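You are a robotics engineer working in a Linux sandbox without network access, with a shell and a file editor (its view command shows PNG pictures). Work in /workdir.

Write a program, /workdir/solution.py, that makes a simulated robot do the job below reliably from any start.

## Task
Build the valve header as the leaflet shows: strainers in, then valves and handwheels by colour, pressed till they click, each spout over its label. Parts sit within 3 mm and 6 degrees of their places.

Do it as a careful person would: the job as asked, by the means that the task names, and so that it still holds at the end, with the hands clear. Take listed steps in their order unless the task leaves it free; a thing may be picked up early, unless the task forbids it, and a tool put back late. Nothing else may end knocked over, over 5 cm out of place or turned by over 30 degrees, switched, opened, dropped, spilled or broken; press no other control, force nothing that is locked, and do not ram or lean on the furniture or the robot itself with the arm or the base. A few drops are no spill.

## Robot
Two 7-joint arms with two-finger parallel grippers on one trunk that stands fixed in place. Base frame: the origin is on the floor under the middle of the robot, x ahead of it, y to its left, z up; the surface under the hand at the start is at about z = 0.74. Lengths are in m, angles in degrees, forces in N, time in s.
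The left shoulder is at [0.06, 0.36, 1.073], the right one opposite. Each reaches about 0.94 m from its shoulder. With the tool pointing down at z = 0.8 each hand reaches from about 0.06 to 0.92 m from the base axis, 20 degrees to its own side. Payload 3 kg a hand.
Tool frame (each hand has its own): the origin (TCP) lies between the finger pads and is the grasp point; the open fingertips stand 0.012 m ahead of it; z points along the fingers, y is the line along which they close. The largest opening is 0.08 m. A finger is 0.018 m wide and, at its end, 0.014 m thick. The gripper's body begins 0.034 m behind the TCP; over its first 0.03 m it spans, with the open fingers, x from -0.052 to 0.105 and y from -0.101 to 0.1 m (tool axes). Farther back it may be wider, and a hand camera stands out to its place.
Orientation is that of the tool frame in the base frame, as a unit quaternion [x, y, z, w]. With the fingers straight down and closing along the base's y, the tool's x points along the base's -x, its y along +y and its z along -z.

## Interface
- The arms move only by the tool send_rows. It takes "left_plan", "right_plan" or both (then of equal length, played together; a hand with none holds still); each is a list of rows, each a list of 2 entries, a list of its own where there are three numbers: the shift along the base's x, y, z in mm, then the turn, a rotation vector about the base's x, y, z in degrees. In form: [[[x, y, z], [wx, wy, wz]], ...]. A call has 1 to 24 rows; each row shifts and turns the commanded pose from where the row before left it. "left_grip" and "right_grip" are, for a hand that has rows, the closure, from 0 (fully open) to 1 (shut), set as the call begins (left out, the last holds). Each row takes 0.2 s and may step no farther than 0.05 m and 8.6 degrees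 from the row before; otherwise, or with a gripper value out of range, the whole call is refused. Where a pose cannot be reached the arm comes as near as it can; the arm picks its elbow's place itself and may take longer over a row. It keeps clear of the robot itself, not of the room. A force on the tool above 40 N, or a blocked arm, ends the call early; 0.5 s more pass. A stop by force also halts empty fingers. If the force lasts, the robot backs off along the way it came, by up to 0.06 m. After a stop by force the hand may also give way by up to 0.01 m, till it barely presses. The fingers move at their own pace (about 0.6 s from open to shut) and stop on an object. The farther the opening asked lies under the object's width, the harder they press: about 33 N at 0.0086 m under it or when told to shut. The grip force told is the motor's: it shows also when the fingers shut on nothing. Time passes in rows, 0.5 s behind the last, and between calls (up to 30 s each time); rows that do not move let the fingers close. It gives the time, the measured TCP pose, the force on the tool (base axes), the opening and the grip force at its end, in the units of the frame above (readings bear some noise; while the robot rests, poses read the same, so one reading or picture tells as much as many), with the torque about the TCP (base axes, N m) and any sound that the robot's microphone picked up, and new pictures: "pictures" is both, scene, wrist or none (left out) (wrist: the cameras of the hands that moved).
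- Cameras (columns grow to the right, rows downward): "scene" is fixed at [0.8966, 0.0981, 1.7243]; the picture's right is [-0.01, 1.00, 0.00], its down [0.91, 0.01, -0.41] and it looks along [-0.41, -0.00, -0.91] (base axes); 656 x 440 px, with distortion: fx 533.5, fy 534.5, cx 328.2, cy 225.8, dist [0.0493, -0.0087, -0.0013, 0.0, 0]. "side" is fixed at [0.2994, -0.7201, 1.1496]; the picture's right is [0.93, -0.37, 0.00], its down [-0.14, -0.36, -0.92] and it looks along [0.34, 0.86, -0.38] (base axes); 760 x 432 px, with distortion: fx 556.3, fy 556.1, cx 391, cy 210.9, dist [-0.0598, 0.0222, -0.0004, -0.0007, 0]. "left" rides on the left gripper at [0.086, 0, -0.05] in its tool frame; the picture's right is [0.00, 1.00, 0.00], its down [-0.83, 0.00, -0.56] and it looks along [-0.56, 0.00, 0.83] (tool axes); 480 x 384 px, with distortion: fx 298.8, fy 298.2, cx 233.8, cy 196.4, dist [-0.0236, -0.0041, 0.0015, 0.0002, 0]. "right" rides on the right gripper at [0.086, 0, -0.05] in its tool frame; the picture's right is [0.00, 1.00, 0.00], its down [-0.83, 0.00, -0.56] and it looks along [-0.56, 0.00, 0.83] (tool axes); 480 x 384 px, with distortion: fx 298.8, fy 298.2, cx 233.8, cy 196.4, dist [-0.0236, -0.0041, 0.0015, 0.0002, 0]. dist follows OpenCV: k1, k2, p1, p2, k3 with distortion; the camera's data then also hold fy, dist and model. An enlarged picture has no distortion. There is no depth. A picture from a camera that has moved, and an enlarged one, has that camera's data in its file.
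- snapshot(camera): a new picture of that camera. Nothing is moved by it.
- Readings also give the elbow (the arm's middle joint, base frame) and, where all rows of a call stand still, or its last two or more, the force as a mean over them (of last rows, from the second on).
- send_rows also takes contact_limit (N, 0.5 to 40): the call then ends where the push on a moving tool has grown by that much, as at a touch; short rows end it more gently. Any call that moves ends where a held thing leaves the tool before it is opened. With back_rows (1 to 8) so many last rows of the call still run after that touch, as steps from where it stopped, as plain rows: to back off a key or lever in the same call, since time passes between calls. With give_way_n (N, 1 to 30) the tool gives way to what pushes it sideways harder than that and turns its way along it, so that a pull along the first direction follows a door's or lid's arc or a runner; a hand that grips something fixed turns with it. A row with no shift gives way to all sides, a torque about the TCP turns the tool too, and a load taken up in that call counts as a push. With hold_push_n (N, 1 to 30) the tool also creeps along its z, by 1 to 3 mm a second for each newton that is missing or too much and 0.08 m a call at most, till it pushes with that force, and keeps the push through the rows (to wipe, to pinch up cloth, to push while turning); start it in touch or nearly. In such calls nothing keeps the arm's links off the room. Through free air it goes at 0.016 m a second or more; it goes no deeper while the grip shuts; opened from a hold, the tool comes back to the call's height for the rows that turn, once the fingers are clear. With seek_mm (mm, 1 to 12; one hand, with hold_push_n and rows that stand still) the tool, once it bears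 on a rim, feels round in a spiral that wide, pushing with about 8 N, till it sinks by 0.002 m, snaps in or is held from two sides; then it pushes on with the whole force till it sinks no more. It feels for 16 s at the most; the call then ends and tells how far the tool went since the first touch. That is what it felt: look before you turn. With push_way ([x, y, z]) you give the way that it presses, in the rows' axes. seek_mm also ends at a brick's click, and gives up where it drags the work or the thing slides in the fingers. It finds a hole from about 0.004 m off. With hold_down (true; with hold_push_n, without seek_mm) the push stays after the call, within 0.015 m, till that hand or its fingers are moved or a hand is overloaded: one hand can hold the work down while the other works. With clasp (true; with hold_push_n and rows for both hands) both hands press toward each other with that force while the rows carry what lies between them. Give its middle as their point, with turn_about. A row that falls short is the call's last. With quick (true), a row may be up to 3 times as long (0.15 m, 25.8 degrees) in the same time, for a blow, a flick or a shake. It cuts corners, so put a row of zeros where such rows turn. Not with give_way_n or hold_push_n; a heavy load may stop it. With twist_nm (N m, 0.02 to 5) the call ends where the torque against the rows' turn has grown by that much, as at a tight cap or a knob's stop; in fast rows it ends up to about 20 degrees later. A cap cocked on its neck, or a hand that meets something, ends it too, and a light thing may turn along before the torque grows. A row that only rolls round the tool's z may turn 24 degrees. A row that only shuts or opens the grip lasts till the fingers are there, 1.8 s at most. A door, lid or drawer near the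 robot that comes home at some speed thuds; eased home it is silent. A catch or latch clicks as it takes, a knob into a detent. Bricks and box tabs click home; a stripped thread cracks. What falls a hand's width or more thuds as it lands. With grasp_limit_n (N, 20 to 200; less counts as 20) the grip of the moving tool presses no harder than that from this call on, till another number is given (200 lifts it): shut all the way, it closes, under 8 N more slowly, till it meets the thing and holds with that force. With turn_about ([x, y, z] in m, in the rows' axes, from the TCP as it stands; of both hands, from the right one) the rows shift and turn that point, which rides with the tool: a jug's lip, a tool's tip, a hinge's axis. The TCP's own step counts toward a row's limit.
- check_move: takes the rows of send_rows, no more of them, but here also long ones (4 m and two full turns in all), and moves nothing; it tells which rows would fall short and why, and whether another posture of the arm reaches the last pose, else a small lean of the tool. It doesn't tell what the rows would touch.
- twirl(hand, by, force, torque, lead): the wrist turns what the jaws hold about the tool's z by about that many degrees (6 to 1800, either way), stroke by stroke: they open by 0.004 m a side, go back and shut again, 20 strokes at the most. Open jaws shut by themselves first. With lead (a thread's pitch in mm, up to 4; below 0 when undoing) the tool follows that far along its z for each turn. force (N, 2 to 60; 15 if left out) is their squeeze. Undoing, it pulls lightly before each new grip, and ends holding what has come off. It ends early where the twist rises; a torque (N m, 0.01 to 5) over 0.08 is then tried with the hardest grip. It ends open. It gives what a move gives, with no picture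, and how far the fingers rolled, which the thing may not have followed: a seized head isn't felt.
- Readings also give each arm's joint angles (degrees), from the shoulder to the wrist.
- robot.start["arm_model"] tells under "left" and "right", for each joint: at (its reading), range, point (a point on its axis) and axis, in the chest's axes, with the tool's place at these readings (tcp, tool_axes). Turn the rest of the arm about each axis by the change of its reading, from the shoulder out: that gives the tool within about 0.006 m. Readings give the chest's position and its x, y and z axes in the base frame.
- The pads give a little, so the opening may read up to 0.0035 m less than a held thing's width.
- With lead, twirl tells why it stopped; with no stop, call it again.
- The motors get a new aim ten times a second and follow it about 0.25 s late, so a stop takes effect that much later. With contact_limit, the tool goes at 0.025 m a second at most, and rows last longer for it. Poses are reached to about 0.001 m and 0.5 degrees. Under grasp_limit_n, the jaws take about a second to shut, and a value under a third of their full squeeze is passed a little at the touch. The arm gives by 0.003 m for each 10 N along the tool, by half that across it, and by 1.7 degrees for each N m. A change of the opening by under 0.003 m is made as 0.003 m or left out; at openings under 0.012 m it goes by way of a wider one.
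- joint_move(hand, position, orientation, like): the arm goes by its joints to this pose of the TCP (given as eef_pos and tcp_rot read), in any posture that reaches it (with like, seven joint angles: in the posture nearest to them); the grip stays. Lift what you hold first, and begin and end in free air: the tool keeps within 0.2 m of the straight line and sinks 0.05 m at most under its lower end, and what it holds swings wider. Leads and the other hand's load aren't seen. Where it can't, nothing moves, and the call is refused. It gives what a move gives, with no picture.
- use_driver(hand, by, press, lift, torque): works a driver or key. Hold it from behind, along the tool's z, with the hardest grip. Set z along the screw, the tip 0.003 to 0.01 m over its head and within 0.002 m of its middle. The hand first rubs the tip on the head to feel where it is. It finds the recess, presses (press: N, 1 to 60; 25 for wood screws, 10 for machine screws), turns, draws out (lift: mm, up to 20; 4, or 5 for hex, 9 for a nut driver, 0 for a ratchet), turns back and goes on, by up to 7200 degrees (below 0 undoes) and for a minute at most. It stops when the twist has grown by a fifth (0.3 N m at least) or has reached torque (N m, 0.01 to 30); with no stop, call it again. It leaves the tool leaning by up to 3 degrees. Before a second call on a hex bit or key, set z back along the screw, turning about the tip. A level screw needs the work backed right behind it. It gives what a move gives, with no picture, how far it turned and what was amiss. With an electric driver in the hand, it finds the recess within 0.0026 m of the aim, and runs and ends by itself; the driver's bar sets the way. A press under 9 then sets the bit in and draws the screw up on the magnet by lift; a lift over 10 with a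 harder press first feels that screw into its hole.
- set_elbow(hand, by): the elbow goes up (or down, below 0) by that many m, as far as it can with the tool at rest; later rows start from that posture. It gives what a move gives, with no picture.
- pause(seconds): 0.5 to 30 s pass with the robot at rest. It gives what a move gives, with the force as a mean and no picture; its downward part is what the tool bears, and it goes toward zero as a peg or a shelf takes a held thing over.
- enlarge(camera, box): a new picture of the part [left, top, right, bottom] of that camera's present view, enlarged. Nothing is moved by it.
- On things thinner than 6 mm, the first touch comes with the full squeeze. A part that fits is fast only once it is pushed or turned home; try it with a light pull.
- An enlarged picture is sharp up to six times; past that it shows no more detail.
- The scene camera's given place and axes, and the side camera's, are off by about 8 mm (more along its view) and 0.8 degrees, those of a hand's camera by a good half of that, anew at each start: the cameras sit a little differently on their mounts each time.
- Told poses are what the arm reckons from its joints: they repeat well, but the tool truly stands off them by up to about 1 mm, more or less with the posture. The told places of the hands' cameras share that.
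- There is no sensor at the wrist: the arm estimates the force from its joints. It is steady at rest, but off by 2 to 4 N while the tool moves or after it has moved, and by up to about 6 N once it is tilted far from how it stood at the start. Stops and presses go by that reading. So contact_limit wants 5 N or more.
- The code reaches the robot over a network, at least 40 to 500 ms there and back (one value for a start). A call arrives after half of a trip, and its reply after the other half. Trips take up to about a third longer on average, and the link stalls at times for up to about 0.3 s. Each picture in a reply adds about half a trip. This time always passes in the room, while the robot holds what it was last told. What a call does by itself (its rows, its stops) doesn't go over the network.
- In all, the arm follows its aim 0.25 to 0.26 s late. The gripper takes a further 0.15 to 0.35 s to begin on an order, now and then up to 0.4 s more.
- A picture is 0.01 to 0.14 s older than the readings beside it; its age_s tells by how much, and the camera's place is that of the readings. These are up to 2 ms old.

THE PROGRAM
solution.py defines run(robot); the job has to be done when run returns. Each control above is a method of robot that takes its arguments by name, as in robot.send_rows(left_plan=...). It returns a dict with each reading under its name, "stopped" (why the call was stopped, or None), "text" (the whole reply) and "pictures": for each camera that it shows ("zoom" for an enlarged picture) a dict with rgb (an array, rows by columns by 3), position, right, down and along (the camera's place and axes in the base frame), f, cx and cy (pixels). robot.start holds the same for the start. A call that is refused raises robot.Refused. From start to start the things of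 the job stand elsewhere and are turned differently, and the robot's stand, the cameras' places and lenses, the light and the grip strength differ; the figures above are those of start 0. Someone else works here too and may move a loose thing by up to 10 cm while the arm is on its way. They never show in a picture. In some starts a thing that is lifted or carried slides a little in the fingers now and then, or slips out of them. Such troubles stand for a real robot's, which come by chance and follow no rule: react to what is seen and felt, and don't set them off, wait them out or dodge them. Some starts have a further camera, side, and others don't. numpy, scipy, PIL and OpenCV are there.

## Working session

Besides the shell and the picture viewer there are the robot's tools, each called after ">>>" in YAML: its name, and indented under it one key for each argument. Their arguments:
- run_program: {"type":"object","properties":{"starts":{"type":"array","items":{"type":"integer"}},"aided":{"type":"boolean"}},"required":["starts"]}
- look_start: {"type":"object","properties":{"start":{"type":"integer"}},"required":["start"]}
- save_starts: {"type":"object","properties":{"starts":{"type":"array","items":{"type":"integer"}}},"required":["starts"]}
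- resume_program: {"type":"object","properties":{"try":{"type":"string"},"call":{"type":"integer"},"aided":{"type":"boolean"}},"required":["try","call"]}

Start 0 reads:
time: 0.0
left_eef_pos: [0.5504, 0.2334, 1.013]
left_tcp_rot: [0.001, 1.0, 0.001, 0.0]
left_contact_force: [0.0, 0.0, 0.0]
left_moment: [0.0, 0.0, 0.0]
left_grip_width: 0.08
left_finger_force: 0.0
left_joint angles: [7.0, -3.0, 7.4, 131.2, 0.4, 51.8, 14.1]
left_elbow: [0.123, 0.3411, 1.3929]
right_eef_pos: [0.5423, -0.2527, 1.0474]
right_tcp_rot: [0.0, 1.0, 0.0, 0.0]
right_contact_force: [0.0, 0.0, 0.0]
right_moment: [0.0, 0.0, 0.0]
right_grip_width: 0.08
right_finger_force: 0.1
right_joint angles: [6.9, -7.6, 5.6, 131.0, 0.9, 56.5, 11.9]
right_elbow: [0.0982, -0.347, 1.3968]
chest position: [-0.0001, -0.0002, 1.073]
chest axes: [[1.0, -0.0004, 0.0], [0.0004, 1.0, 0.0], [0.0, 0.0, 1.0]]
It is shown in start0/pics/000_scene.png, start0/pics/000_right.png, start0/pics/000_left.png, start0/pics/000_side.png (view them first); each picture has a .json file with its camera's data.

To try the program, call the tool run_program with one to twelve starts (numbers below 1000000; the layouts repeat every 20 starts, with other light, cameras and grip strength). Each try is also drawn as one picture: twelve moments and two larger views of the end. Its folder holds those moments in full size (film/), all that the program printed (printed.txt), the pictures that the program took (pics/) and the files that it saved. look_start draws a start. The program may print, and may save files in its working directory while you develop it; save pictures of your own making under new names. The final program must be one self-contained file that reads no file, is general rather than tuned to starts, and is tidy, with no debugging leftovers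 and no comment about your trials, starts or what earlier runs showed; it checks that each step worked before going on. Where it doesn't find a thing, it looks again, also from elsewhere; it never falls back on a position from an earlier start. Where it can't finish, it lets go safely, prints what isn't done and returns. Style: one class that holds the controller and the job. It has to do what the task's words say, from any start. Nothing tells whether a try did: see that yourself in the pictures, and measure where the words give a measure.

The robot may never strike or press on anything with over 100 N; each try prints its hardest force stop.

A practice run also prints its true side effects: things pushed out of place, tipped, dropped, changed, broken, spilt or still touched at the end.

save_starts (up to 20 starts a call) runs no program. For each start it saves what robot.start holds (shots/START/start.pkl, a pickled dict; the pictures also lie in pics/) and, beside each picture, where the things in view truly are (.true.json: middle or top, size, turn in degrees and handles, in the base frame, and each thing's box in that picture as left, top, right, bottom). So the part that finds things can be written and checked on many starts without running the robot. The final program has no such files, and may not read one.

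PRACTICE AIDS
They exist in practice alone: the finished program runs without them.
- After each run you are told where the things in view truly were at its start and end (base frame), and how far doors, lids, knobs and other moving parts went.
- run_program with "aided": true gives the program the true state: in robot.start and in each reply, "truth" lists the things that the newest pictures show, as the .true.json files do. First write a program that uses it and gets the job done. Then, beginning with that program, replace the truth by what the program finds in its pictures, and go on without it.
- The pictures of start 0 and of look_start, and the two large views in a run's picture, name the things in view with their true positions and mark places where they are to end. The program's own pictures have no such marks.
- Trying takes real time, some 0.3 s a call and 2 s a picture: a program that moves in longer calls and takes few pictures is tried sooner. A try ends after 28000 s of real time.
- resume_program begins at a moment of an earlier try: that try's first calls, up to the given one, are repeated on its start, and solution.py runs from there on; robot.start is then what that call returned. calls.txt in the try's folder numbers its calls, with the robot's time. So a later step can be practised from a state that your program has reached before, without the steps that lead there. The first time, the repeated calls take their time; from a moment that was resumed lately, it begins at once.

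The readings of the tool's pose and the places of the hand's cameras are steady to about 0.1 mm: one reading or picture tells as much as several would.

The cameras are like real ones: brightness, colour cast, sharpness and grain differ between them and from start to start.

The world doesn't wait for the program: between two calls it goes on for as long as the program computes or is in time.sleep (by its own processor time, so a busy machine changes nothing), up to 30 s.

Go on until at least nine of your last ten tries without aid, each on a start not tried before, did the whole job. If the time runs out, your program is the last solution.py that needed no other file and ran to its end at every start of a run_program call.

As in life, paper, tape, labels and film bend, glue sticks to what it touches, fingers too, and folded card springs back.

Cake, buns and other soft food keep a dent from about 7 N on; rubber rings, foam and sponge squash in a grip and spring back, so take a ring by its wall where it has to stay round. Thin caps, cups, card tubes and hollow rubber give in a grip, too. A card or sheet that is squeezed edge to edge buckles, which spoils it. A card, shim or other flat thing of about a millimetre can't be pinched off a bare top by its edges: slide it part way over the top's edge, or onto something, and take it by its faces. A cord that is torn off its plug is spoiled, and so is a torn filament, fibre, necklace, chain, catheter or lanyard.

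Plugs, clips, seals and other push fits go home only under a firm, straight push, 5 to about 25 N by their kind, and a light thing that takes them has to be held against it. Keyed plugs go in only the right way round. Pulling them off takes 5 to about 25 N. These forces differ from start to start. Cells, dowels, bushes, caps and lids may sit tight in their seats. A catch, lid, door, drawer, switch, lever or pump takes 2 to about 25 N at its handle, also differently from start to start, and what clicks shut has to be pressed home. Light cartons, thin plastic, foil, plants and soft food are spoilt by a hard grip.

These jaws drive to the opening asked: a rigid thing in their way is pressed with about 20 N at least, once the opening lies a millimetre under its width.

```bash
cd /workdir; ls -laR . | head -50; cat start0/pics/*.json; nproc; free -g; python3 -V; python3 -c "import cv2, scipy, numpy; print(cv2.__version__, scipy.__version__, numpy.__version__)"
```

```text
.:
total 16
drwxr-xr-x  4 agent agent 4096 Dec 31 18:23 .
drwxr-xr-x 22 root  root  4096 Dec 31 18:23 ..
drwxr-xr-x  2 agent agent 4096 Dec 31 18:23 pics
drwxr-xr-x  3 agent agent 4096 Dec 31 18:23 start0

./pics:
total 8
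drwxr-xr-x 2 agent agent 4096 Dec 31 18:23 .
drwxr-xr-x 4 agent agent 4096 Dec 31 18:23 ..

./start0:
total 12
drwxr-xr-x 3 agent agent 4096 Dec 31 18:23 .
drwxr-xr-x 4 agent agent 4096 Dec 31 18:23 ..
drwxr-xr-x 2 agent agent 4096 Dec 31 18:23 pics

./start0/pics:
total 1508
drwxr-xr-x 2 agent agent   4096 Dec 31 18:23 .
drwxr-xr-x 3 agent agent   4096 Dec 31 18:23 ..
-rw-r--r-- 1 agent agent    272 Jan  1  1970 000_left.json
-rw-r--r-- 1 agent agent 241307 Jan  1  1970 000_left.png
-rw-r--r-- 1 agent agent    274 Jan  1  1970 000_right.json
-rw-r--r-- 1 agent agent 274863 Jan  1  1970 000_right.png
-rw-r--r-- 1 agent agent    271 Jan  1  1970 000_scene.json
-rw-r--r-- 1 agent agent 458112 Jan  1  1970 000_scene.png
-rw-r--r-- 1 agent agent    278 Jan  1  1970 000_side.json
-rw-r--r-- 1 agent agent 537239 Jan  1  1970 000_side.png
{"position": [0.4642, 0.2337, 1.064], "right": [0.001, 1.0, 0.0015], "down": [0.8274, -0.0016, 0.5617], "along": [0.5617, 0.0006, -0.8274], "f": 298.8, "cx": 233.8, "cy": 196.4, "fy": 298.2, "dist": [-0.0236, -0.0041, 0.0015, 0.0002, 0], "model": "radial", "age_s": 0.026}{"position": [0.4567, -0.2534, 1.0981], "right": [0.0008, 1.0, 0.0007], "down": [0.8267, -0.001, 0.5626], "along": [0.5626, 0.0001, -0.8267], "f": 298.8, "cx": 233.8, "cy": 196.4, "fy": 298.2, "dist": [-0.0236, -0.0041, 0.0015, 0.0002, 0], "model": "radial", "age_s": 0.019}{"position": [0.8966, 0.0981, 1.7243], "right": [-0.0086, 1.0, 0.0], "down": [0.9141, 0.0079, -0.4054], "along": [-0.4054, -0.0035, -0.9141], "f": 533.5, "cx": 328.2, "cy": 225.8, "fy": 534.5, "dist": [0.0493, -0.0087, -0.0013, 0.0, 0], "model": "radial", "age_s": 0.015}{"position": [0.2994, -0.7201, 1.1496], "right": [0.9289, -0.3704, 0.0], "down": [-0.1416, -0.3552, -0.924], "along": [0.3423, 0.8583, -0.3824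], "f": 556.3, "cx": 391.0, "cy": 210.9, "fy": 556.1, "dist": [-0.0598, 0.0222, -0.0004, -0.0007, 0], "model": "radial", "age_s": 0.034}2
               total        used        free      shared  buff/cache   available
Mem:               3           0           3           0           0           3
Swap:              0           0           0
Python 3.13.15
4.12.0 1.16.1 2.3.5
```

View /workdir/start0/pics/000_scene.png

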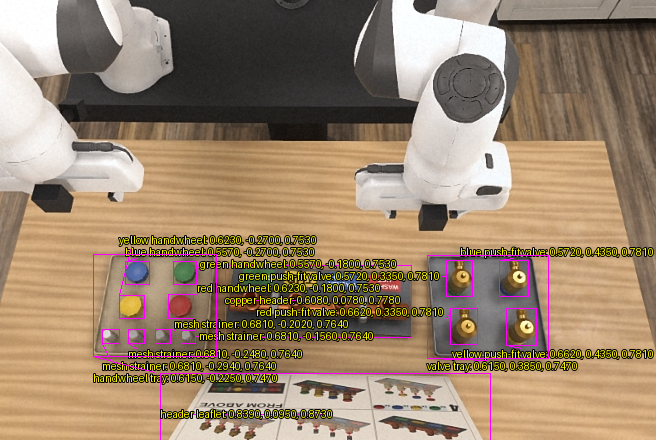

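View /workdir/start0/pics/000_right.png

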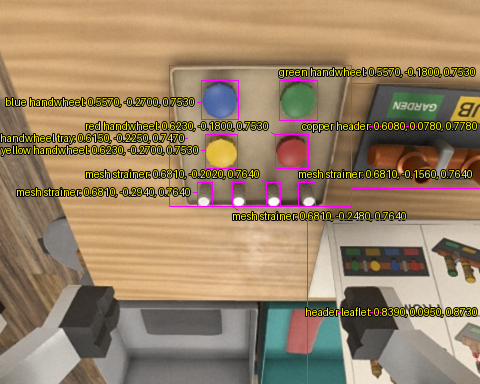

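View /workdir/start0/pics/000_left.png

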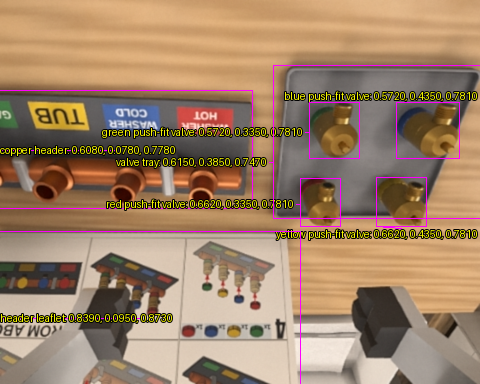

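View /workdir/start0/pics/000_side.png

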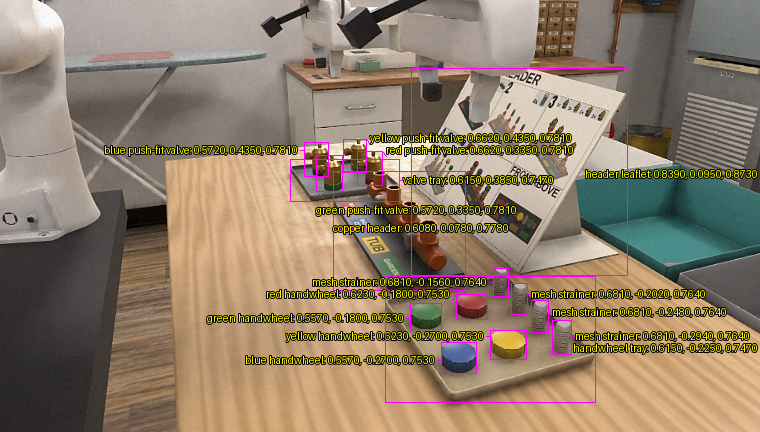

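>>> save_starts:
  starts: [0,1,2,3,4,5,6,7,8,9,10,11,12,13,14,15,16,17,18,19]

```text
shots/0: start.pkl, pics/000_scene.true.json, pics/000_right.true.json, pics/000_left.true.json, pics/000_side.true.json
shots/1: start.pkl, pics/000_scene.true.json, pics/000_right.true.json, pics/000_left.true.json, pics/000_side.true.json
shots/2: start.pkl, pics/000_scene.true.json, pics/000_right.true.json, pics/000_left.true.json, pics/000_side.true.json
shots/3: start.pkl, pics/000_scene.true.json, pics/000_right.true.json, pics/000_left.true.json, pics/000_side.true.json
shots/4: start.pkl, pics/000_scene.true.json, pics/000_right.true.json, pics/000_left.true.json, pics/000_side.true.json
shots/5: start.pkl, pics/000_scene.true.json, pics/000_right.true.json, pics/000_left.true.json, pics/000_side.true.json
shots/6: start.pkl, pics/000_scene.true.json, pics/000_right.true.json, pics/000_left.true.json, pics/000_side.true.json
shots/7: start.pkl, pics/000_scene.true.json, pics/000_right.true.json, pics/000_left.true.json, pics/000_side.true.json
shots/8: start.pkl, pics/000_scene.true.json, pics/000_right.true.json, pics/000_left.true.json, pics/000_side.true.json
shots/9: start.pkl, pics/000_scene.true.json, pics/000_right.true.json, pics/000_left.true.json, pics/000_side.true.json
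shots/10: start.pkl, pics/000_scene.true.json, pics/000_right.true.json, pics/000_left.true.json, pics/000_side.true.json
shots/11: start.pkl, pics/000_scene.true.json, pics/000_right.true.json, pics/000_left.true.json, pics/000_side.true.json
shots/12: start.pkl, pics/000_scene.true.json, pics/000_right.true.json, pics/000_left.true.json, pics/000_side.true.json
shots/13: start.pkl, pics/000_scene.true.json, pics/000_right.true.json, pics/000_left.true.json, pics/000_side.true.json
shots/14: start.pkl, pics/000_scene.true.json, pics/000_right.true.json, pics/000_left.true.json, pics/000_side.true.json
shots/15: start.pkl, pics/000_scene.true.json, pics/000_right.true.json, pics/000_left.true.json, pics/000_side.true.json
shots/16: start.pkl, pics/000_scene.true.json, pics/000_right.true.json, pics/000_left.true.json, pics/000_side.true.json
shots/17: start.pkl, pics/000_scene.true.json, pics/000_right.true.json, pics/000_left.true.json, pics/000_side.true.json
shots/18: start.pkl, pics/000_scene.true.json, pics/000_right.true.json, pics/000_left.true.json, pics/000_side.true.json
shots/19: start.pkl, pics/000_scene.true.json, pics/000_right.true.json, pics/000_left.true.json, pics/000_side.true.json
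```

```bash
cd /workdir; ls -R shots/0 shots/1; cat shots/0/pics/000_scene.true.json; python3 -c "
import pickle
s=pickle.load(open('shots/0/start.pkl','rb'))
for k,v in s.items():
    if k=='pictures':
        for c,p in v.items(): print(c,{a:(b if a!='rgb' else b.shape) for a,b in p.items()})
    else: print(k,repr(v))
"
```

```text
shots/0:
pics
start.pkl

shots/0/pics:
000_left.json
000_left.png
000_left.true.json
000_right.json
000_right.png
000_right.true.json
000_scene.json
000_scene.png
000_scene.true.json
000_side.json
000_side.png
000_side.true.json

shots/1:
pics
start.pkl

shots/1/pics:
000_left.json
000_left.png
000_left.true.json
000_right.json
000_right.png
000_right.true.json
000_scene.json
000_scene.png
000_scene.true.json
000_side.json
000_side.png
000_side.true.json
{"time_s": 0.0, "things": [{"name": "copper header", "centre": [0.608, 0.078, 0.778], "size": [0.34, 0.12, 0.076], "yaw": -93.0, "tilt": 0, "foot_top_z": [0.74, 0.816], "box": [225, 265, 411, 337]}, {"name": "mesh strainer", "centre": [0.681, -0.156, 0.764], "size": [0.017, 0.017, 0.038], "yaw": -90.0, "tilt": 0, "foot_top_z": [0.745, 0.783], "box": [181, 330, 195, 343]}, {"name": "mesh strainer", "centre": [0.681, -0.202, 0.764], "size": [0.017, 0.017, 0.038], "yaw": -90.0, "tilt": 0, "foot_top_z": [0.745, 0.783], "box": [155, 329, 170, 343]}, {"name": "mesh strainer", "centre": [0.681, -0.248, 0.764], "size": [0.017, 0.017, 0.038], "yaw": -90.0, "tilt": 0, "foot_top_z": [0.745, 0.783], "box": [128, 329, 144, 343]}, {"name": "mesh strainer", "centre": [0.681, -0.294, 0.764], "size": [0.017, 0.017, 0.038], "yaw": -90.0, "tilt": 0, "foot_top_z": [0.745, 0.783], "box": [102, 329, 119, 343]}, {"name": "red push-fit valve", "centre": [0.662, 0.335, 0.781], "size": [0.037, 0.052, 0.072], "yaw":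 -90.0, "tilt": 0, "foot_top_z": [0.745, 0.816], "box": [450, 308, 477, 344]}, {"name": "red handwheel", "centre": [0.623, -0.18, 0.753], "size": [0.039, 0.039, 0.017], "yaw": -90.0, "tilt": 0, "foot_top_z": [0.745, 0.762], "box": [168, 294, 193, 318]}, {"name": "blue push-fit valve", "centre": [0.572, 0.435, 0.781], "size": [0.037, 0.052, 0.072], "yaw": -90.0, "tilt": 0, "foot_top_z": [0.745, 0.816], "box": [499, 260, 528, 296]}, {"name": "blue handwheel", "centre": [0.557, -0.27, 0.753], "size": [0.039, 0.039, 0.017], "yaw": -90.0, "tilt": 0, "foot_top_z": [0.745, 0.762], "box": [125, 261, 149, 284]}, {"name": "yellow push-fit valve", "centre": [0.662, 0.435, 0.781], "size": [0.037, 0.052, 0.072], "yaw": -90.0, "tilt": 0, "foot_top_z": [0.745, 0.816], "box": [506, 308, 536, 345]}, {"name": "yellow handwheel", "centre": [0.623, -0.27, 0.753], "size": [0.039, 0.039, 0.017], "yaw": -90.0, "tilt": 0, "foot_top_z": [0.745, 0.762], "box": [119, 295, 144, 318]}, {"name": "green push-fit valve", "centre": [0.572, 0.335, 0.781], "size": [0.037, 0.052, 0.072], "yaw": -90.0, "tilt": 0, "foot_top_z": [0.745, 0.816], "box": [446, 260, 472, 296]}, {"name": "green handwheel", "centre": [0.557, -0.18, 0.753], "size": [0.039, 0.039, 0.017], "yaw": -90.0, "tilt": 0, "foot_top_z": [0.745, 0.762], "box": [173, 261, 196, 284]}, {"name": "handwheel tray", "centre": [0.615, -0.225, 0.747], "size": [0.2, 0.19, 0.014], "yaw": -90.0, "tilt": 0, "foot_top_z": [0.74, 0.754], "box": [93, 254, 216, 356]}, {"name": "valve tray", "centre": [0.615, 0.385, 0.747], "size": [0.2, 0.19, 0.014], "yaw": -90.0, "tilt": 0, "foot_top_z": [0.74, 0.754], "box": [427, 255, 548, 358]}, {"name": "header leaflet", "centre": [0.839, 0.095, 0.873], "size": [0.42, 0.193, 0.265], "yaw": -91.0, "tilt": 0, "foot_top_z": [0.74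, 1.005], "box": [160, 373, 490, 453]}]}stopped None
text 'time: 0.0\nleft_eef_pos: [0.5504, 0.2334, 1.013]\nleft_tcp_rot: [0.001, 1.0, 0.001, 0.0]\nleft_contact_force: [0.0, 0.0, 0.0]\nleft_moment: [0.0, 0.0, 0.0]\nleft_grip_width: 0.08\nleft_finger_force: 0.0\nleft_joint angles: [7.0, -3.0, 7.4, 131.2, 0.4, 51.8, 14.1]\nleft_elbow: [0.123, 0.3411, 1.3929]\nright_eef_pos: [0.5423, -0.2527, 1.0474]\nright_tcp_rot: [0.0, 1.0, 0.0, 0.0]\nright_contact_force: [0.0, 0.0, 0.0]\nright_moment: [0.0, 0.0, 0.0]\nright_grip_width: 0.08\nright_finger_force: 0.1\nright_joint angles: [6.9, -7.6, 5.6, 131.0, 0.9, 56.5, 11.9]\nright_elbow: [0.0982, -0.347, 1.3968]\nchest position: [-0.0001, -0.0002, 1.073]\nchest axes: [[1.0, -0.0004, 0.0], [0.0004, 1.0, 0.0], [0.0, 0.0, 1.0]]'
time 0.0
left_eef_pos [0.5504, 0.2334, 1.013]
left_tcp_rot [0.001, 1.0, 0.001, 0.0]
left_contact_force [0.0, 0.0, 0.0]
left_moment [0.0, 0.0, 0.0]
left_grip_width 0.08
left_finger_force 0.0
left_joint angles [7.0, -3.0, 7.4, 131.2, 0.4, 51.8, 14.1]
left_elbow [0.123, 0.3411, 1.3929]
right_eef_pos [0.5423, -0.2527, 1.0474]
right_tcp_rot [0.0, 1.0, 0.0, 0.0]
right_contact_force [0.0, 0.0, 0.0]
right_moment [0.0, 0.0, 0.0]
right_grip_width 0.08
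right_finger_force 0.1
right_joint angles [6.9, -7.6, 5.6, 131.0, 0.9, 56.5, 11.9]
right_elbow [0.0982, -0.347, 1.3968]
chest position [-0.0001, -0.0002, 1.073]
chest axes [[1.0, -0.0004, 0.0], [0.0004, 1.0, 0.0], [0.0, 0.0, 1.0]]
scene {'position': array([0.8966, 0.0981, 1.7243]), 'right': array([-0.0086,  1.    ,  0.    ]), 'down': array([ 0.9141,  0.0079, -0.4054]), 'along': array([-0.4054, -0.0035, -0.9141]), 'f': 533.5, 'cx': 328.2, 'cy': 225.8, 'fy': 534.5, 'dist': array([ 0.0493, -0.0087, -0.0013,  0.    ,  0.    ]), 'model': 'radial', 'age_s': 0.015, 'rgb': (440, 656, 3)}
right {'position': array([ 0.4567, -0.2534,  1.0981]), 'right': array([8.e-04, 1.e+00, 7.e-04]), 'down': array([ 0.8267, -0.001 ,  0.5626]), 'along': array([ 5.626e-01,  1.000e-04, -8.267e-01]), 'f': 298.8, 'cx': 233.8, 'cy': 196.4, 'fy': 298.2, 'dist': array([-0.0236, -0.0041,  0.0015,  0.0002,  0.    ]), 'model': 'radial', 'age_s': 0.019, 'rgb': (384, 480, 3)}
left {'position': array([0.4642, 0.2337, 1.064 ]), 'right': array([0.001 , 1.    , 0.0015]), 'down': array([ 0.8274, -0.0016,  0.5617]), 'along': array([ 5.617e-01,  6.000e-04, -8.274e-01]), 'f': 298.8, 'cx': 233.8, 'cy': 196.4, 'fy': 298.2, 'dist': array([-0.0236, -0.0041,  0.0015,  0.0002,  0.    ]), 'model': 'radial', 'age_s': 0.026, 'rgb': (384, 480, 3)}
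side {'position': array([ 0.2994, -0.7201,  1.1496]), 'right': array([ 0.9289, -0.3704,  0.    ]), 'down': array([-0.1416, -0.3552, -0.924 ]), 'along': array([ 0.3423,  0.8583, -0.3824]), 'f': 556.3, 'cx': 391.0, 'cy': 210.9, 'fy': 556.1, 'dist': array([-0.0598,  0.0222, -0.0004, -0.0007,  0.    ]), 'model': 'radial', 'age_s': 0.034, 'rgb': (432, 760, 3)}
arm_model {'left': {'at': [6.98, -3.03, 7.44, 131.24, 0.44, 51.81, 14.1], 'range': [[-164.0, 164.0], [-99.0, 99.0], [-164.0, 164.0], [6.0, 174.0], [-164.0, 164.0], [-33.0, 179.0], [-209.0, 119.0]], 'point': [[0.06, 0.36, 0.0], [0.06, 0.36, 0.0], [0.0434, 0.362, 0.3156], [0.1232, 0.3415, 0.3199], [0.4651, 0.2549, 0.147], [0.4651, 0.2549, 0.147], [0.5503, 0.2335, 0.04]], 'axis': [[0.0, 0.0, -1.0], [0.1215, 0.9926, 0.0], [0.0525, -0.0064, -0.9986], [0.2488, 0.9685, 0.0068], [-0.7618, 0.1914, 0.6189], [0.2443, 0.9697, 0.0009], [0.0006, -0.0011, 1.0]], 'slides': [False, False, False, False, False, False, False], 'tcp': [0.5503, 0.2336, -0.06], 'tool_axes': [[-1.0, 0.0007, 0.0006], [0.0007, 1.0, 0.0011], [-0.0006, 0.0011, -1.0]]}, 'right': {'at': [6.85, -7.61, 5.57, 131.02, 0.89, 56.51, 11.9], 'range': [[-164.0, 164.0], [-99.0, 99.0], [-164.0, 164.0], [6.0, 174.0], [-164.0, 164.0], [-33.0, 179.0], [-209.0, 119.0]], 'point': [[0.06, -0.36, 0.0], [0.06, -0.36, 0.0], [0.0185, -0.365, 0.3132], [0.0983, -0.3473, 0.3241], [0.4561, -0.2707, 0.1813], [0.4561, -0.2707, 0.1813], [0.5423, -0.2526, 0.0744]], 'axis': [[0.0, 0.0, 1.0], [-0.1193, 0.9929, 0.0], [-0.1314, -0.0158, 0.9912], [-0.2142, 0.9767, -0.0128], [0.8166, 0.1718, -0.5511], [-0.2059, 0.9786, 0.0001], [0.0008, 0.0003, -1.0]], 'slides': [False, False, False, False, False, False, False], 'tcp': [0.5424, -0.2526, -0.0256], 'tool_axes': [[-1.0, 0.0004, -0.0008], [0.0004, 1.0, 0.0003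], [0.0008, 0.0003, -1.0]]}}
```

```bash
cd /workdir; python3 -c "
import pickle,json,glob
for i in range(20):
    s=pickle.load(open(f'shots/{i}/start.pkl','rb'))
    print('---',i, s['left_eef_pos'], s['right_eef_pos'], s['chest position'], s['chest axes'][0], {c:(p['rgb'].shape[:2],p['f']) for c,p in s['pictures'].items()}, s['pictures']['scene']['position'])
    th={}
    for f in glob.glob(f'shots/{i}/pics/*.true.json'):
        for k,t in enumerate(json.load(open(f))['things']):
            th[(t['name'],tuple(t['centre']))]=t
    for k in sorted(th):
        t=th[k]
        print('   ',t['name'],t['centre'],t['size'],t['yaw'],t['tilt'],t['foot_top_z'])
" > layouts.txt; head -120 layouts.txt
```

```text
--- 0 [0.5504, 0.2334, 1.013] [0.5423, -0.2527, 1.0474] [-0.0001, -0.0002, 1.073] [1.0, -0.0004, 0.0] {'scene': ((440, 656), 533.5), 'right': ((384, 480), 298.8), 'left': ((384, 480), 298.8), 'side': ((432, 760), 556.3)} [0.8966 0.0981 1.7243]
    blue handwheel [0.557, -0.27, 0.753] [0.039, 0.039, 0.017] -90.0 0 [0.745, 0.762]
    blue push-fit valve [0.572, 0.435, 0.781] [0.037, 0.052, 0.072] -90.0 0 [0.745, 0.816]
    copper header [0.608, 0.078, 0.778] [0.34, 0.12, 0.076] -93.0 0 [0.74, 0.816]
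    green handwheel [0.557, -0.18, 0.753] [0.039, 0.039, 0.017] -90.0 0 [0.745, 0.762]
    green push-fit valve [0.572, 0.335, 0.781] [0.037, 0.052, 0.072] -90.0 0 [0.745, 0.816]
    handwheel tray [0.615, -0.225, 0.747] [0.2, 0.19, 0.014] -90.0 0 [0.74, 0.754]
    header leaflet [0.839, 0.095, 0.873] [0.42, 0.193, 0.265] -91.0 0 [0.74, 1.005]
    mesh strainer [0.681, -0.294, 0.764] [0.017, 0.017, 0.038] -90.0 0 [0.745, 0.783]
    mesh strainer [0.681, -0.248, 0.764] [0.017, 0.017, 0.038] -90.0 0 [0.745, 0.783]
    mesh strainer [0.681, -0.202, 0.764] [0.017, 0.017, 0.038] -90.0 0 [0.745, 0.783]
    mesh strainer [0.681, -0.156, 0.764] [0.017, 0.017, 0.038] -90.0 0 [0.745, 0.783]
    red handwheel [0.623, -0.18, 0.753] [0.039, 0.039, 0.017] -90.0 0 [0.745, 0.762]
    red push-fit valve [0.662, 0.335, 0.781] [0.037, 0.052, 0.072] -90.0 0 [0.745, 0.816]
    valve tray [0.615, 0.385, 0.747] [0.2, 0.19, 0.014] -90.0 0 [0.74, 0.754]
    yellow handwheel [0.623, -0.27, 0.753] [0.039, 0.039, 0.017] -90.0 0 [0.745, 0.762]
    yellow push-fit valve [0.662, 0.435, 0.781] [0.037, 0.052, 0.072] -90.0 0 [0.745, 0.816]
--- 1 [0.5593, 0.1924, 1.0413] [0.5908, -0.2256, 1.0528] [0.0, 0.0001, 1.073] [1.0, -0.0004, 0.0] {'scene': ((440, 656), 363.2), 'right': ((384, 480), 298.8), 'left': ((384, 480), 298.8), 'side': ((432, 760), 556.3)} [0.5216 0.2232 1.7821]
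    blue handwheel [0.557, -0.27, 0.753] [0.039, 0.039, 0.017] -90.0 0 [0.745, 0.762]
    blue push-fit valve [0.572, 0.435, 0.781] [0.037, 0.052, 0.072] -90.0 0 [0.745, 0.816]
    copper header [0.617, 0.092, 0.778] [0.34, 0.12, 0.076] -93.0 0 [0.74, 0.816]
    green handwheel [0.557, -0.18, 0.753] [0.039, 0.039, 0.017] -90.0 0 [0.745, 0.762]
    green push-fit valve [0.572, 0.335, 0.781] [0.037, 0.052, 0.072] -90.0 0 [0.745, 0.816]
    handwheel tray [0.615, -0.225, 0.747] [0.2, 0.19, 0.014] -90.0 0 [0.74, 0.754]
    header leaflet [0.83, 0.048, 0.873] [0.42, 0.193, 0.265] -92.0 0 [0.74, 1.005]
    mesh strainer [0.681, -0.294, 0.764] [0.017, 0.017, 0.038] -90.0 0 [0.745, 0.783]
    mesh strainer [0.681, -0.248, 0.764] [0.017, 0.017, 0.038] -90.0 0 [0.745, 0.783]
    mesh strainer [0.681, -0.202, 0.764] [0.017, 0.017, 0.038] -90.0 0 [0.745, 0.783]
    mesh strainer [0.681, -0.156, 0.764] [0.017, 0.017, 0.038] -90.0 0 [0.745, 0.783]
    red handwheel [0.623, -0.18, 0.753] [0.039, 0.039, 0.017] -90.0 0 [0.745, 0.762]
    red push-fit valve [0.662, 0.335, 0.781] [0.037, 0.052, 0.072] -90.0 0 [0.745, 0.816]
    valve tray [0.615, 0.385, 0.747] [0.2, 0.19, 0.014] -90.0 0 [0.74, 0.754]
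    yellow handwheel [0.623, -0.27, 0.753] [0.039, 0.039, 0.017] -90.0 0 [0.745, 0.762]
    yellow push-fit valve [0.662, 0.435, 0.781] [0.037, 0.052, 0.072] -90.0 0 [0.745, 0.816]
--- 2 [0.5859, 0.3755, 1.0133] [0.5268, -0.21, 1.0198] [-0.0001, 0.0001, 1.073] [1.0, -0.0004, 0.0] {'scene': ((440, 656), 546.9), 'right': ((384, 480), 298.8), 'left': ((384, 480), 298.8), 'side': ((432, 760), 556.3)} [ 0.7902 -0.0088  1.7517]
    blue handwheel [0.557, -0.22, 0.753] [0.039, 0.039, 0.017] -90.0 0 [0.745, 0.762]
    blue push-fit valve [0.572, 0.485, 0.781] [0.037, 0.052, 0.072] -90.0 0 [0.745, 0.816]
    copper header [0.617, 0.133, 0.778] [0.34, 0.12, 0.076] -85.0 0 [0.74, 0.816]
    green handwheel [0.557, -0.13, 0.753] [0.039, 0.039, 0.017] -90.0 0 [0.745, 0.762]
    green push-fit valve [0.572, 0.385, 0.781] [0.037, 0.052, 0.072] -90.0 0 [0.745, 0.816]
    handwheel tray [0.615, -0.175, 0.747] [0.2, 0.19, 0.014] -90.0 0 [0.74, 0.754]
    header leaflet [0.836, 0.12, 0.873] [0.42, 0.193, 0.265] -92.0 0 [0.74, 1.005]
    mesh strainer [0.681, -0.244, 0.764] [0.017, 0.017, 0.038] -90.0 0 [0.745, 0.783]
    mesh strainer [0.681, -0.198, 0.764] [0.017, 0.017, 0.038] -90.0 0 [0.745, 0.783]
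    mesh strainer [0.681, -0.152, 0.764] [0.017, 0.017, 0.038] -90.0 0 [0.745, 0.783]
    mesh strainer [0.681, -0.106, 0.764] [0.017, 0.017, 0.038] -90.0 0 [0.745, 0.783]
    red handwheel [0.623, -0.13, 0.753] [0.039, 0.039, 0.017] -90.0 0 [0.745, 0.762]
    red push-fit valve [0.662, 0.385, 0.781] [0.037, 0.052, 0.072] -90.0 0 [0.745, 0.816]
    valve tray [0.615, 0.435, 0.747] [0.2, 0.19, 0.014] -90.0 0 [0.74, 0.754]
    yellow handwheel [0.623, -0.22, 0.753] [0.039, 0.039, 0.017] -90.0 0 [0.745, 0.762]
    yellow push-fit valve [0.662, 0.485, 0.781] [0.037, 0.052, 0.072] -90.0 0 [0.745, 0.816]
--- 3 [0.6119, 0.2961, 1.043] [0.488, -0.2113, 1.0898] [0.0001, -0.0001, 1.073] [1.0, 0.0, 0.0] {'scene': ((440, 656), 592.9), 'right': ((384, 480), 298.8), 'left': ((384, 480), 298.8), 'side': ((432, 760), 556.3)} [0.8124 0.297  2.0968]
    blue handwheel [0.557, -0.27, 0.753] [0.039, 0.039, 0.017] -90.0 0 [0.745, 0.762]
    blue push-fit valve [0.572, 0.435, 0.781] [0.037, 0.052, 0.072] -90.0 0 [0.745, 0.816]
    copper header [0.612, 0.08, 0.778] [0.34, 0.12, 0.076] -75.0 0 [0.74, 0.816]
    green handwheel [0.557, -0.18, 0.753] [0.039, 0.039, 0.017] -90.0 0 [0.745, 0.762]
    green push-fit valve [0.572, 0.335, 0.781] [0.037, 0.052, 0.072] -90.0 0 [0.745, 0.816]
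    handwheel tray [0.615, -0.225, 0.747] [0.2, 0.19, 0.014] -90.0 0 [0.74, 0.754]
    header leaflet [0.83, 0.089, 0.873] [0.42, 0.193, 0.265] -91.0 0 [0.74, 1.005]
    mesh strainer [0.681, -0.294, 0.764] [0.017, 0.017, 0.038] -90.0 0 [0.745, 0.783]
    mesh strainer [0.681, -0.248, 0.764] [0.017, 0.017, 0.038] -90.0 0 [0.745, 0.783]
    mesh strainer [0.681, -0.202, 0.764] [0.017, 0.017, 0.038] -90.0 0 [0.745, 0.783]
    mesh strainer [0.681, -0.156, 0.764] [0.017, 0.017, 0.038] -90.0 0 [0.745, 0.783]
    red handwheel [0.623, -0.18, 0.753] [0.039, 0.039, 0.017] -90.0 0 [0.745, 0.762]
    red push-fit valve [0.662, 0.335, 0.781] [0.037, 0.052, 0.072] -90.0 0 [0.745, 0.816]
    valve tray [0.615, 0.385, 0.747] [0.2, 0.19, 0.014] -90.0 0 [0.74, 0.754]
    yellow handwheel [0.623, -0.27, 0.753] [0.039, 0.039, 0.017] -90.0 0 [0.745, 0.762]
    yellow push-fit valve [0.662, 0.435, 0.781] [0.037, 0.052, 0.072] -90.0 0 [0.745, 0.816]
--- 4 [0.5312, 0.139, 1.0573] [0.4276, -0.3057, 1.0568] [0.0, 0.0, 1.0729] [1.0, -0.0004, 0.0] {'scene': ((440, 656), 545.2), 'right': ((384, 480), 298.8), 'left': ((384, 480), 298.8), 'side': ((432, 760), 556.3)} [ 0.7922 -0.0104  1.7875]
    blue handwheel [0.657, -0.37, 0.753] [0.039, 0.039, 0.017] -90.0 0 [0.745, 0.762]
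    blue push-fit valve [0.672, 0.335, 0.781] [0.037, 0.052, 0.072] -90.0 0 [0.745, 0.816]
    copper header [0.709, -0.011, 0.778] [0.34, 0.12, 0.076] -94.0 0 [0.74, 0.816]
    green handwheel [0.657, -0.28, 0.753] [0.039, 0.039, 0.017] -90.0 0 [0.745, 0.762]
    green push-fit valve [0.672, 0.235, 0.781] [0.037, 0.052, 0.072] -90.0 0 [0.745, 0.816]
    handwheel tray [0.715, -0.325, 0.747] [0.2, 0.19, 0.014] -90.0 0 [0.74, 0.754]
    mesh strainer [0.781, -0.394, 0.764] [0.017, 0.017, 0.038] -90.0 0 [0.745, 0.783]
    mesh strainer [0.781, -0.348, 0.764] [0.017, 0.017, 0.038] -90.0 0 [0.745, 0.783]
    mesh strainer [0.781, -0.302, 0.764] [0.017, 0.017, 0.038] -90.0 0 [0.745, 0.783]
    mesh strainer [0.781, -0.256, 0.764] [0.017, 0.017, 0.038] -90.0 0 [0.745, 0.783]
    red handwheel [0.723, -0.28, 0.753] [0.039, 0.039, 0.017] -90.0 0 [0.745, 0.762]
    red push-fit valve [0.762, 0.235, 0.781] [0.037, 0.052, 0.072] -90.0 0 [0.745, 0.816]
    valve tray [0.715, 0.285, 0.747] [0.2, 0.19, 0.014] -90.0 0 [0.74, 0.754]
    yellow handwheel [0.723, -0.37, 0.753] [0.039, 0.039, 0.017] -90.0 0 [0.745, 0.762]
    yellow push-fit valve [0.762, 0.335, 0.781] [0.037, 0.052, 0.072] -90.0 0 [0.745, 0.816]
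--- 5 [0.4928, 0.1913, 0.9929] [0.5418, -0.3545, 1.0455] [0.0, -0.0001, 1.0731] [1.0, 0.0, 0.0] {'scene': ((440, 656), 442.5), 'right': ((384, 480), 298.8), 'left': ((384, 480), 298.8), 'side': ((432, 760), 556.3)} [0.3724 0.2629 1.7267]
    blue handwheel [0.607, -0.32, 0.753] [0.039, 0.039, 0.017] -90.0 0 [0.745, 0.762]
    blue push-fit valve [0.622, 0.385, 0.781] [0.037, 0.052, 0.072] -90.0 0 [0.745, 0.816]
    copper header [0.668, 0.022, 0.778] [0.34, 0.12, 0.076] -91.0 0 [0.74, 0.816]
    green handwheel [0.607, -0.23, 0.753] [0.039, 0.039, 0.017] -90.0 0 [0.745, 0.762]
    green push-fit valve [0.622, 0.285, 0.781] [0.037, 0.052, 0.072] -90.0 0 [0.745, 0.816]
    handwheel tray [0.665, -0.275, 0.747] [0.2, 0.19, 0.014] -90.0 0 [0.74, 0.754]
    mesh strainer [0.731, -0.344, 0.764] [0.017, 0.017, 0.038] -90.0 0 [0.745, 0.783]
    mesh strainer [0.731, -0.298, 0.764] [0.017, 0.017, 0.038] -90.0 0 [0.745, 0.783]
    mesh strainer [0.731, -0.252, 0.764] [0.017, 0.017, 0.038] -90.0 0 [0.745, 0.783]
    mesh strainer [0.731, -0.206, 0.764] [0.017, 0.017, 0.038] -90.0 0 [0.745, 0.783]
    red handwheel [0.673, -0.23, 0.753] [0.039, 0.039, 0.017] -90.0 0 [0.745, 0.762]
    red push-fit valve [0.712, 0.285, 0.781] [0.037, 0.052, 0.072] -90.0 0 [0.745, 0.816]
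    valve tray [0.665, 0.335, 0.747] [0.2, 0.19, 0.014] -90.0 0 [0.74, 0.754]
    yellow handwheel [0.673, -0.32, 0.753] [0.039, 0.039, 0.017] -90.0 0 [0.745, 0.762]
    yellow push-fit valve [0.712, 0.385, 0.781] [0.037, 0.052, 0.072] -90.0 0 [0.745, 0.816]
--- 6 [0.6212, 0.3066, 1.0219] [0.477, -0.2085, 1.0993] [0.0, 0.0002, 1.0729] [1.0, 0.0, 0.0] {'scene': ((440, 656), 553.4), 'right': ((384, 480), 298.8), 'left': ((384, 480), 298.8), 'side': ((432, 760), 489.0)} [0.5173 0.4369 2.1028]
    blue handwheel [0.557, -0.22, 0.753] [0.039, 0.039, 0.017] -90.0 0 [0.745, 0.762]
    blue push-fit valve [0.572, 0.485, 0.781] [0.037, 0.052, 0.072] -90.0 0 [0.745, 0.816]
    copper header [0.614, 0.137, 0.778] [0.34, 0.12, 0.076] -92.0 0 [0.74, 0.816]
    green handwheel [0.557, -0.13, 0.753] [0.039, 0.039, 0.017] -90.0 0 [0.745, 0.762]
    green push-fit valve [0.572, 0.385, 0.781] [0.037, 0.052, 0.072] -90.0 0 [0.745, 0.816]
    handwheel tray [0.615, -0.175, 0.747] [0.2, 0.19, 0.014] -90.0 0 [0.74, 0.754]
    header leaflet [0.843, 0.162, 0.873] [0.42, 0.193, 0.265] -91.0 0 [0.74, 1.005]
    mesh strainer [0.681, -0.244, 0.764] [0.017, 0.017, 0.038] -90.0 0 [0.745, 0.783]
    mesh strainer [0.681, -0.198, 0.764] [0.017, 0.017, 0.038] -90.0 0 [0.745, 0.783]
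    mesh strainer [0.681, -0.152, 0.764] [0.017, 0.017, 0.038] -90.0 0 [0.745, 0.783]
    mesh strainer [0.681, -0.106, 0.764] [0.017, 0.017, 0.038] -90.0 0 [0.745, 0.783]
    red handwheel [0.623, -0.13, 0.753] [0.039, 0.039, 0.017] -90.0 0 [0.745, 0.762]
    red push-fit valve [0.662, 0.385, 0.781] [0.037, 0.052, 0.072] -90.0 0 [0.745, 0.816]
    valve tray [0.615, 0.435, 0.747] [0.2, 0.19, 0.014] -90.0 0 [0.74, 0.754]
    yellow handwheel [0.623, -0.22, 0.753] [0.039, 0.039, 0.017] -90.0 0 [0.745, 0.762]
    yellow push-fit valve [0.662, 0.485, 0.781] [0.037, 0.052, 0.072] -90.0 0 [0.745, 0.816]
--- 7 [0.5246, 0.1302, 1.009] [0.4544, -0.2763, 1.0012] [0.0, -0.0002, 1.0729] [1.0, 0.0, 0.0] {'scene': ((440, 656), 592.9), 'right': ((384, 480), 298.8), 'left': ((384, 480), 298.8), 'side': ((432, 760), 530.6)} [0.1659 0.2121 2.0496]
    blue handwheel [0.607, -0.32, 0.753] [0.039, 0.039, 0.017] -90.0 0 [0.745, 0.762]
    blue push-fit valve [0.622, 0.385, 0.781] [0.037, 0.052, 0.072] -90.0 0 [0.745, 0.816]
```

```bash
cd /workdir; mkdir -p tmp; python3 -c "
import pickle,cv2,numpy as np
for cam in ['scene','side']:
  for part in range(2):
    ims=[]
    for i in range(part*10,part*10+10):
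        s=pickle.load(open(f'shots/{i}/start.pkl','rb'))
        if cam in s['pictures']:
            im=cv2.resize(s['pictures'][cam]['rgb'][:,:,::-1],(640,430))
        else: im=np.zeros((430,640,3),np.uint8)
        im=np.ascontiguousarray(im)
        cv2.putText(im,str(i),(10,30),0,1,(0,0,255),2)
        ims.append(im)
    ims+= [np.zeros((430,640,3),np.uint8)]*2
    cv2.imwrite(f'tmp/{cam}{part}.jpg',np.vstack([np.hstack(ims[r*3:r*3+3]) for r in range(4)]))
"
```

```text
(no output)
```

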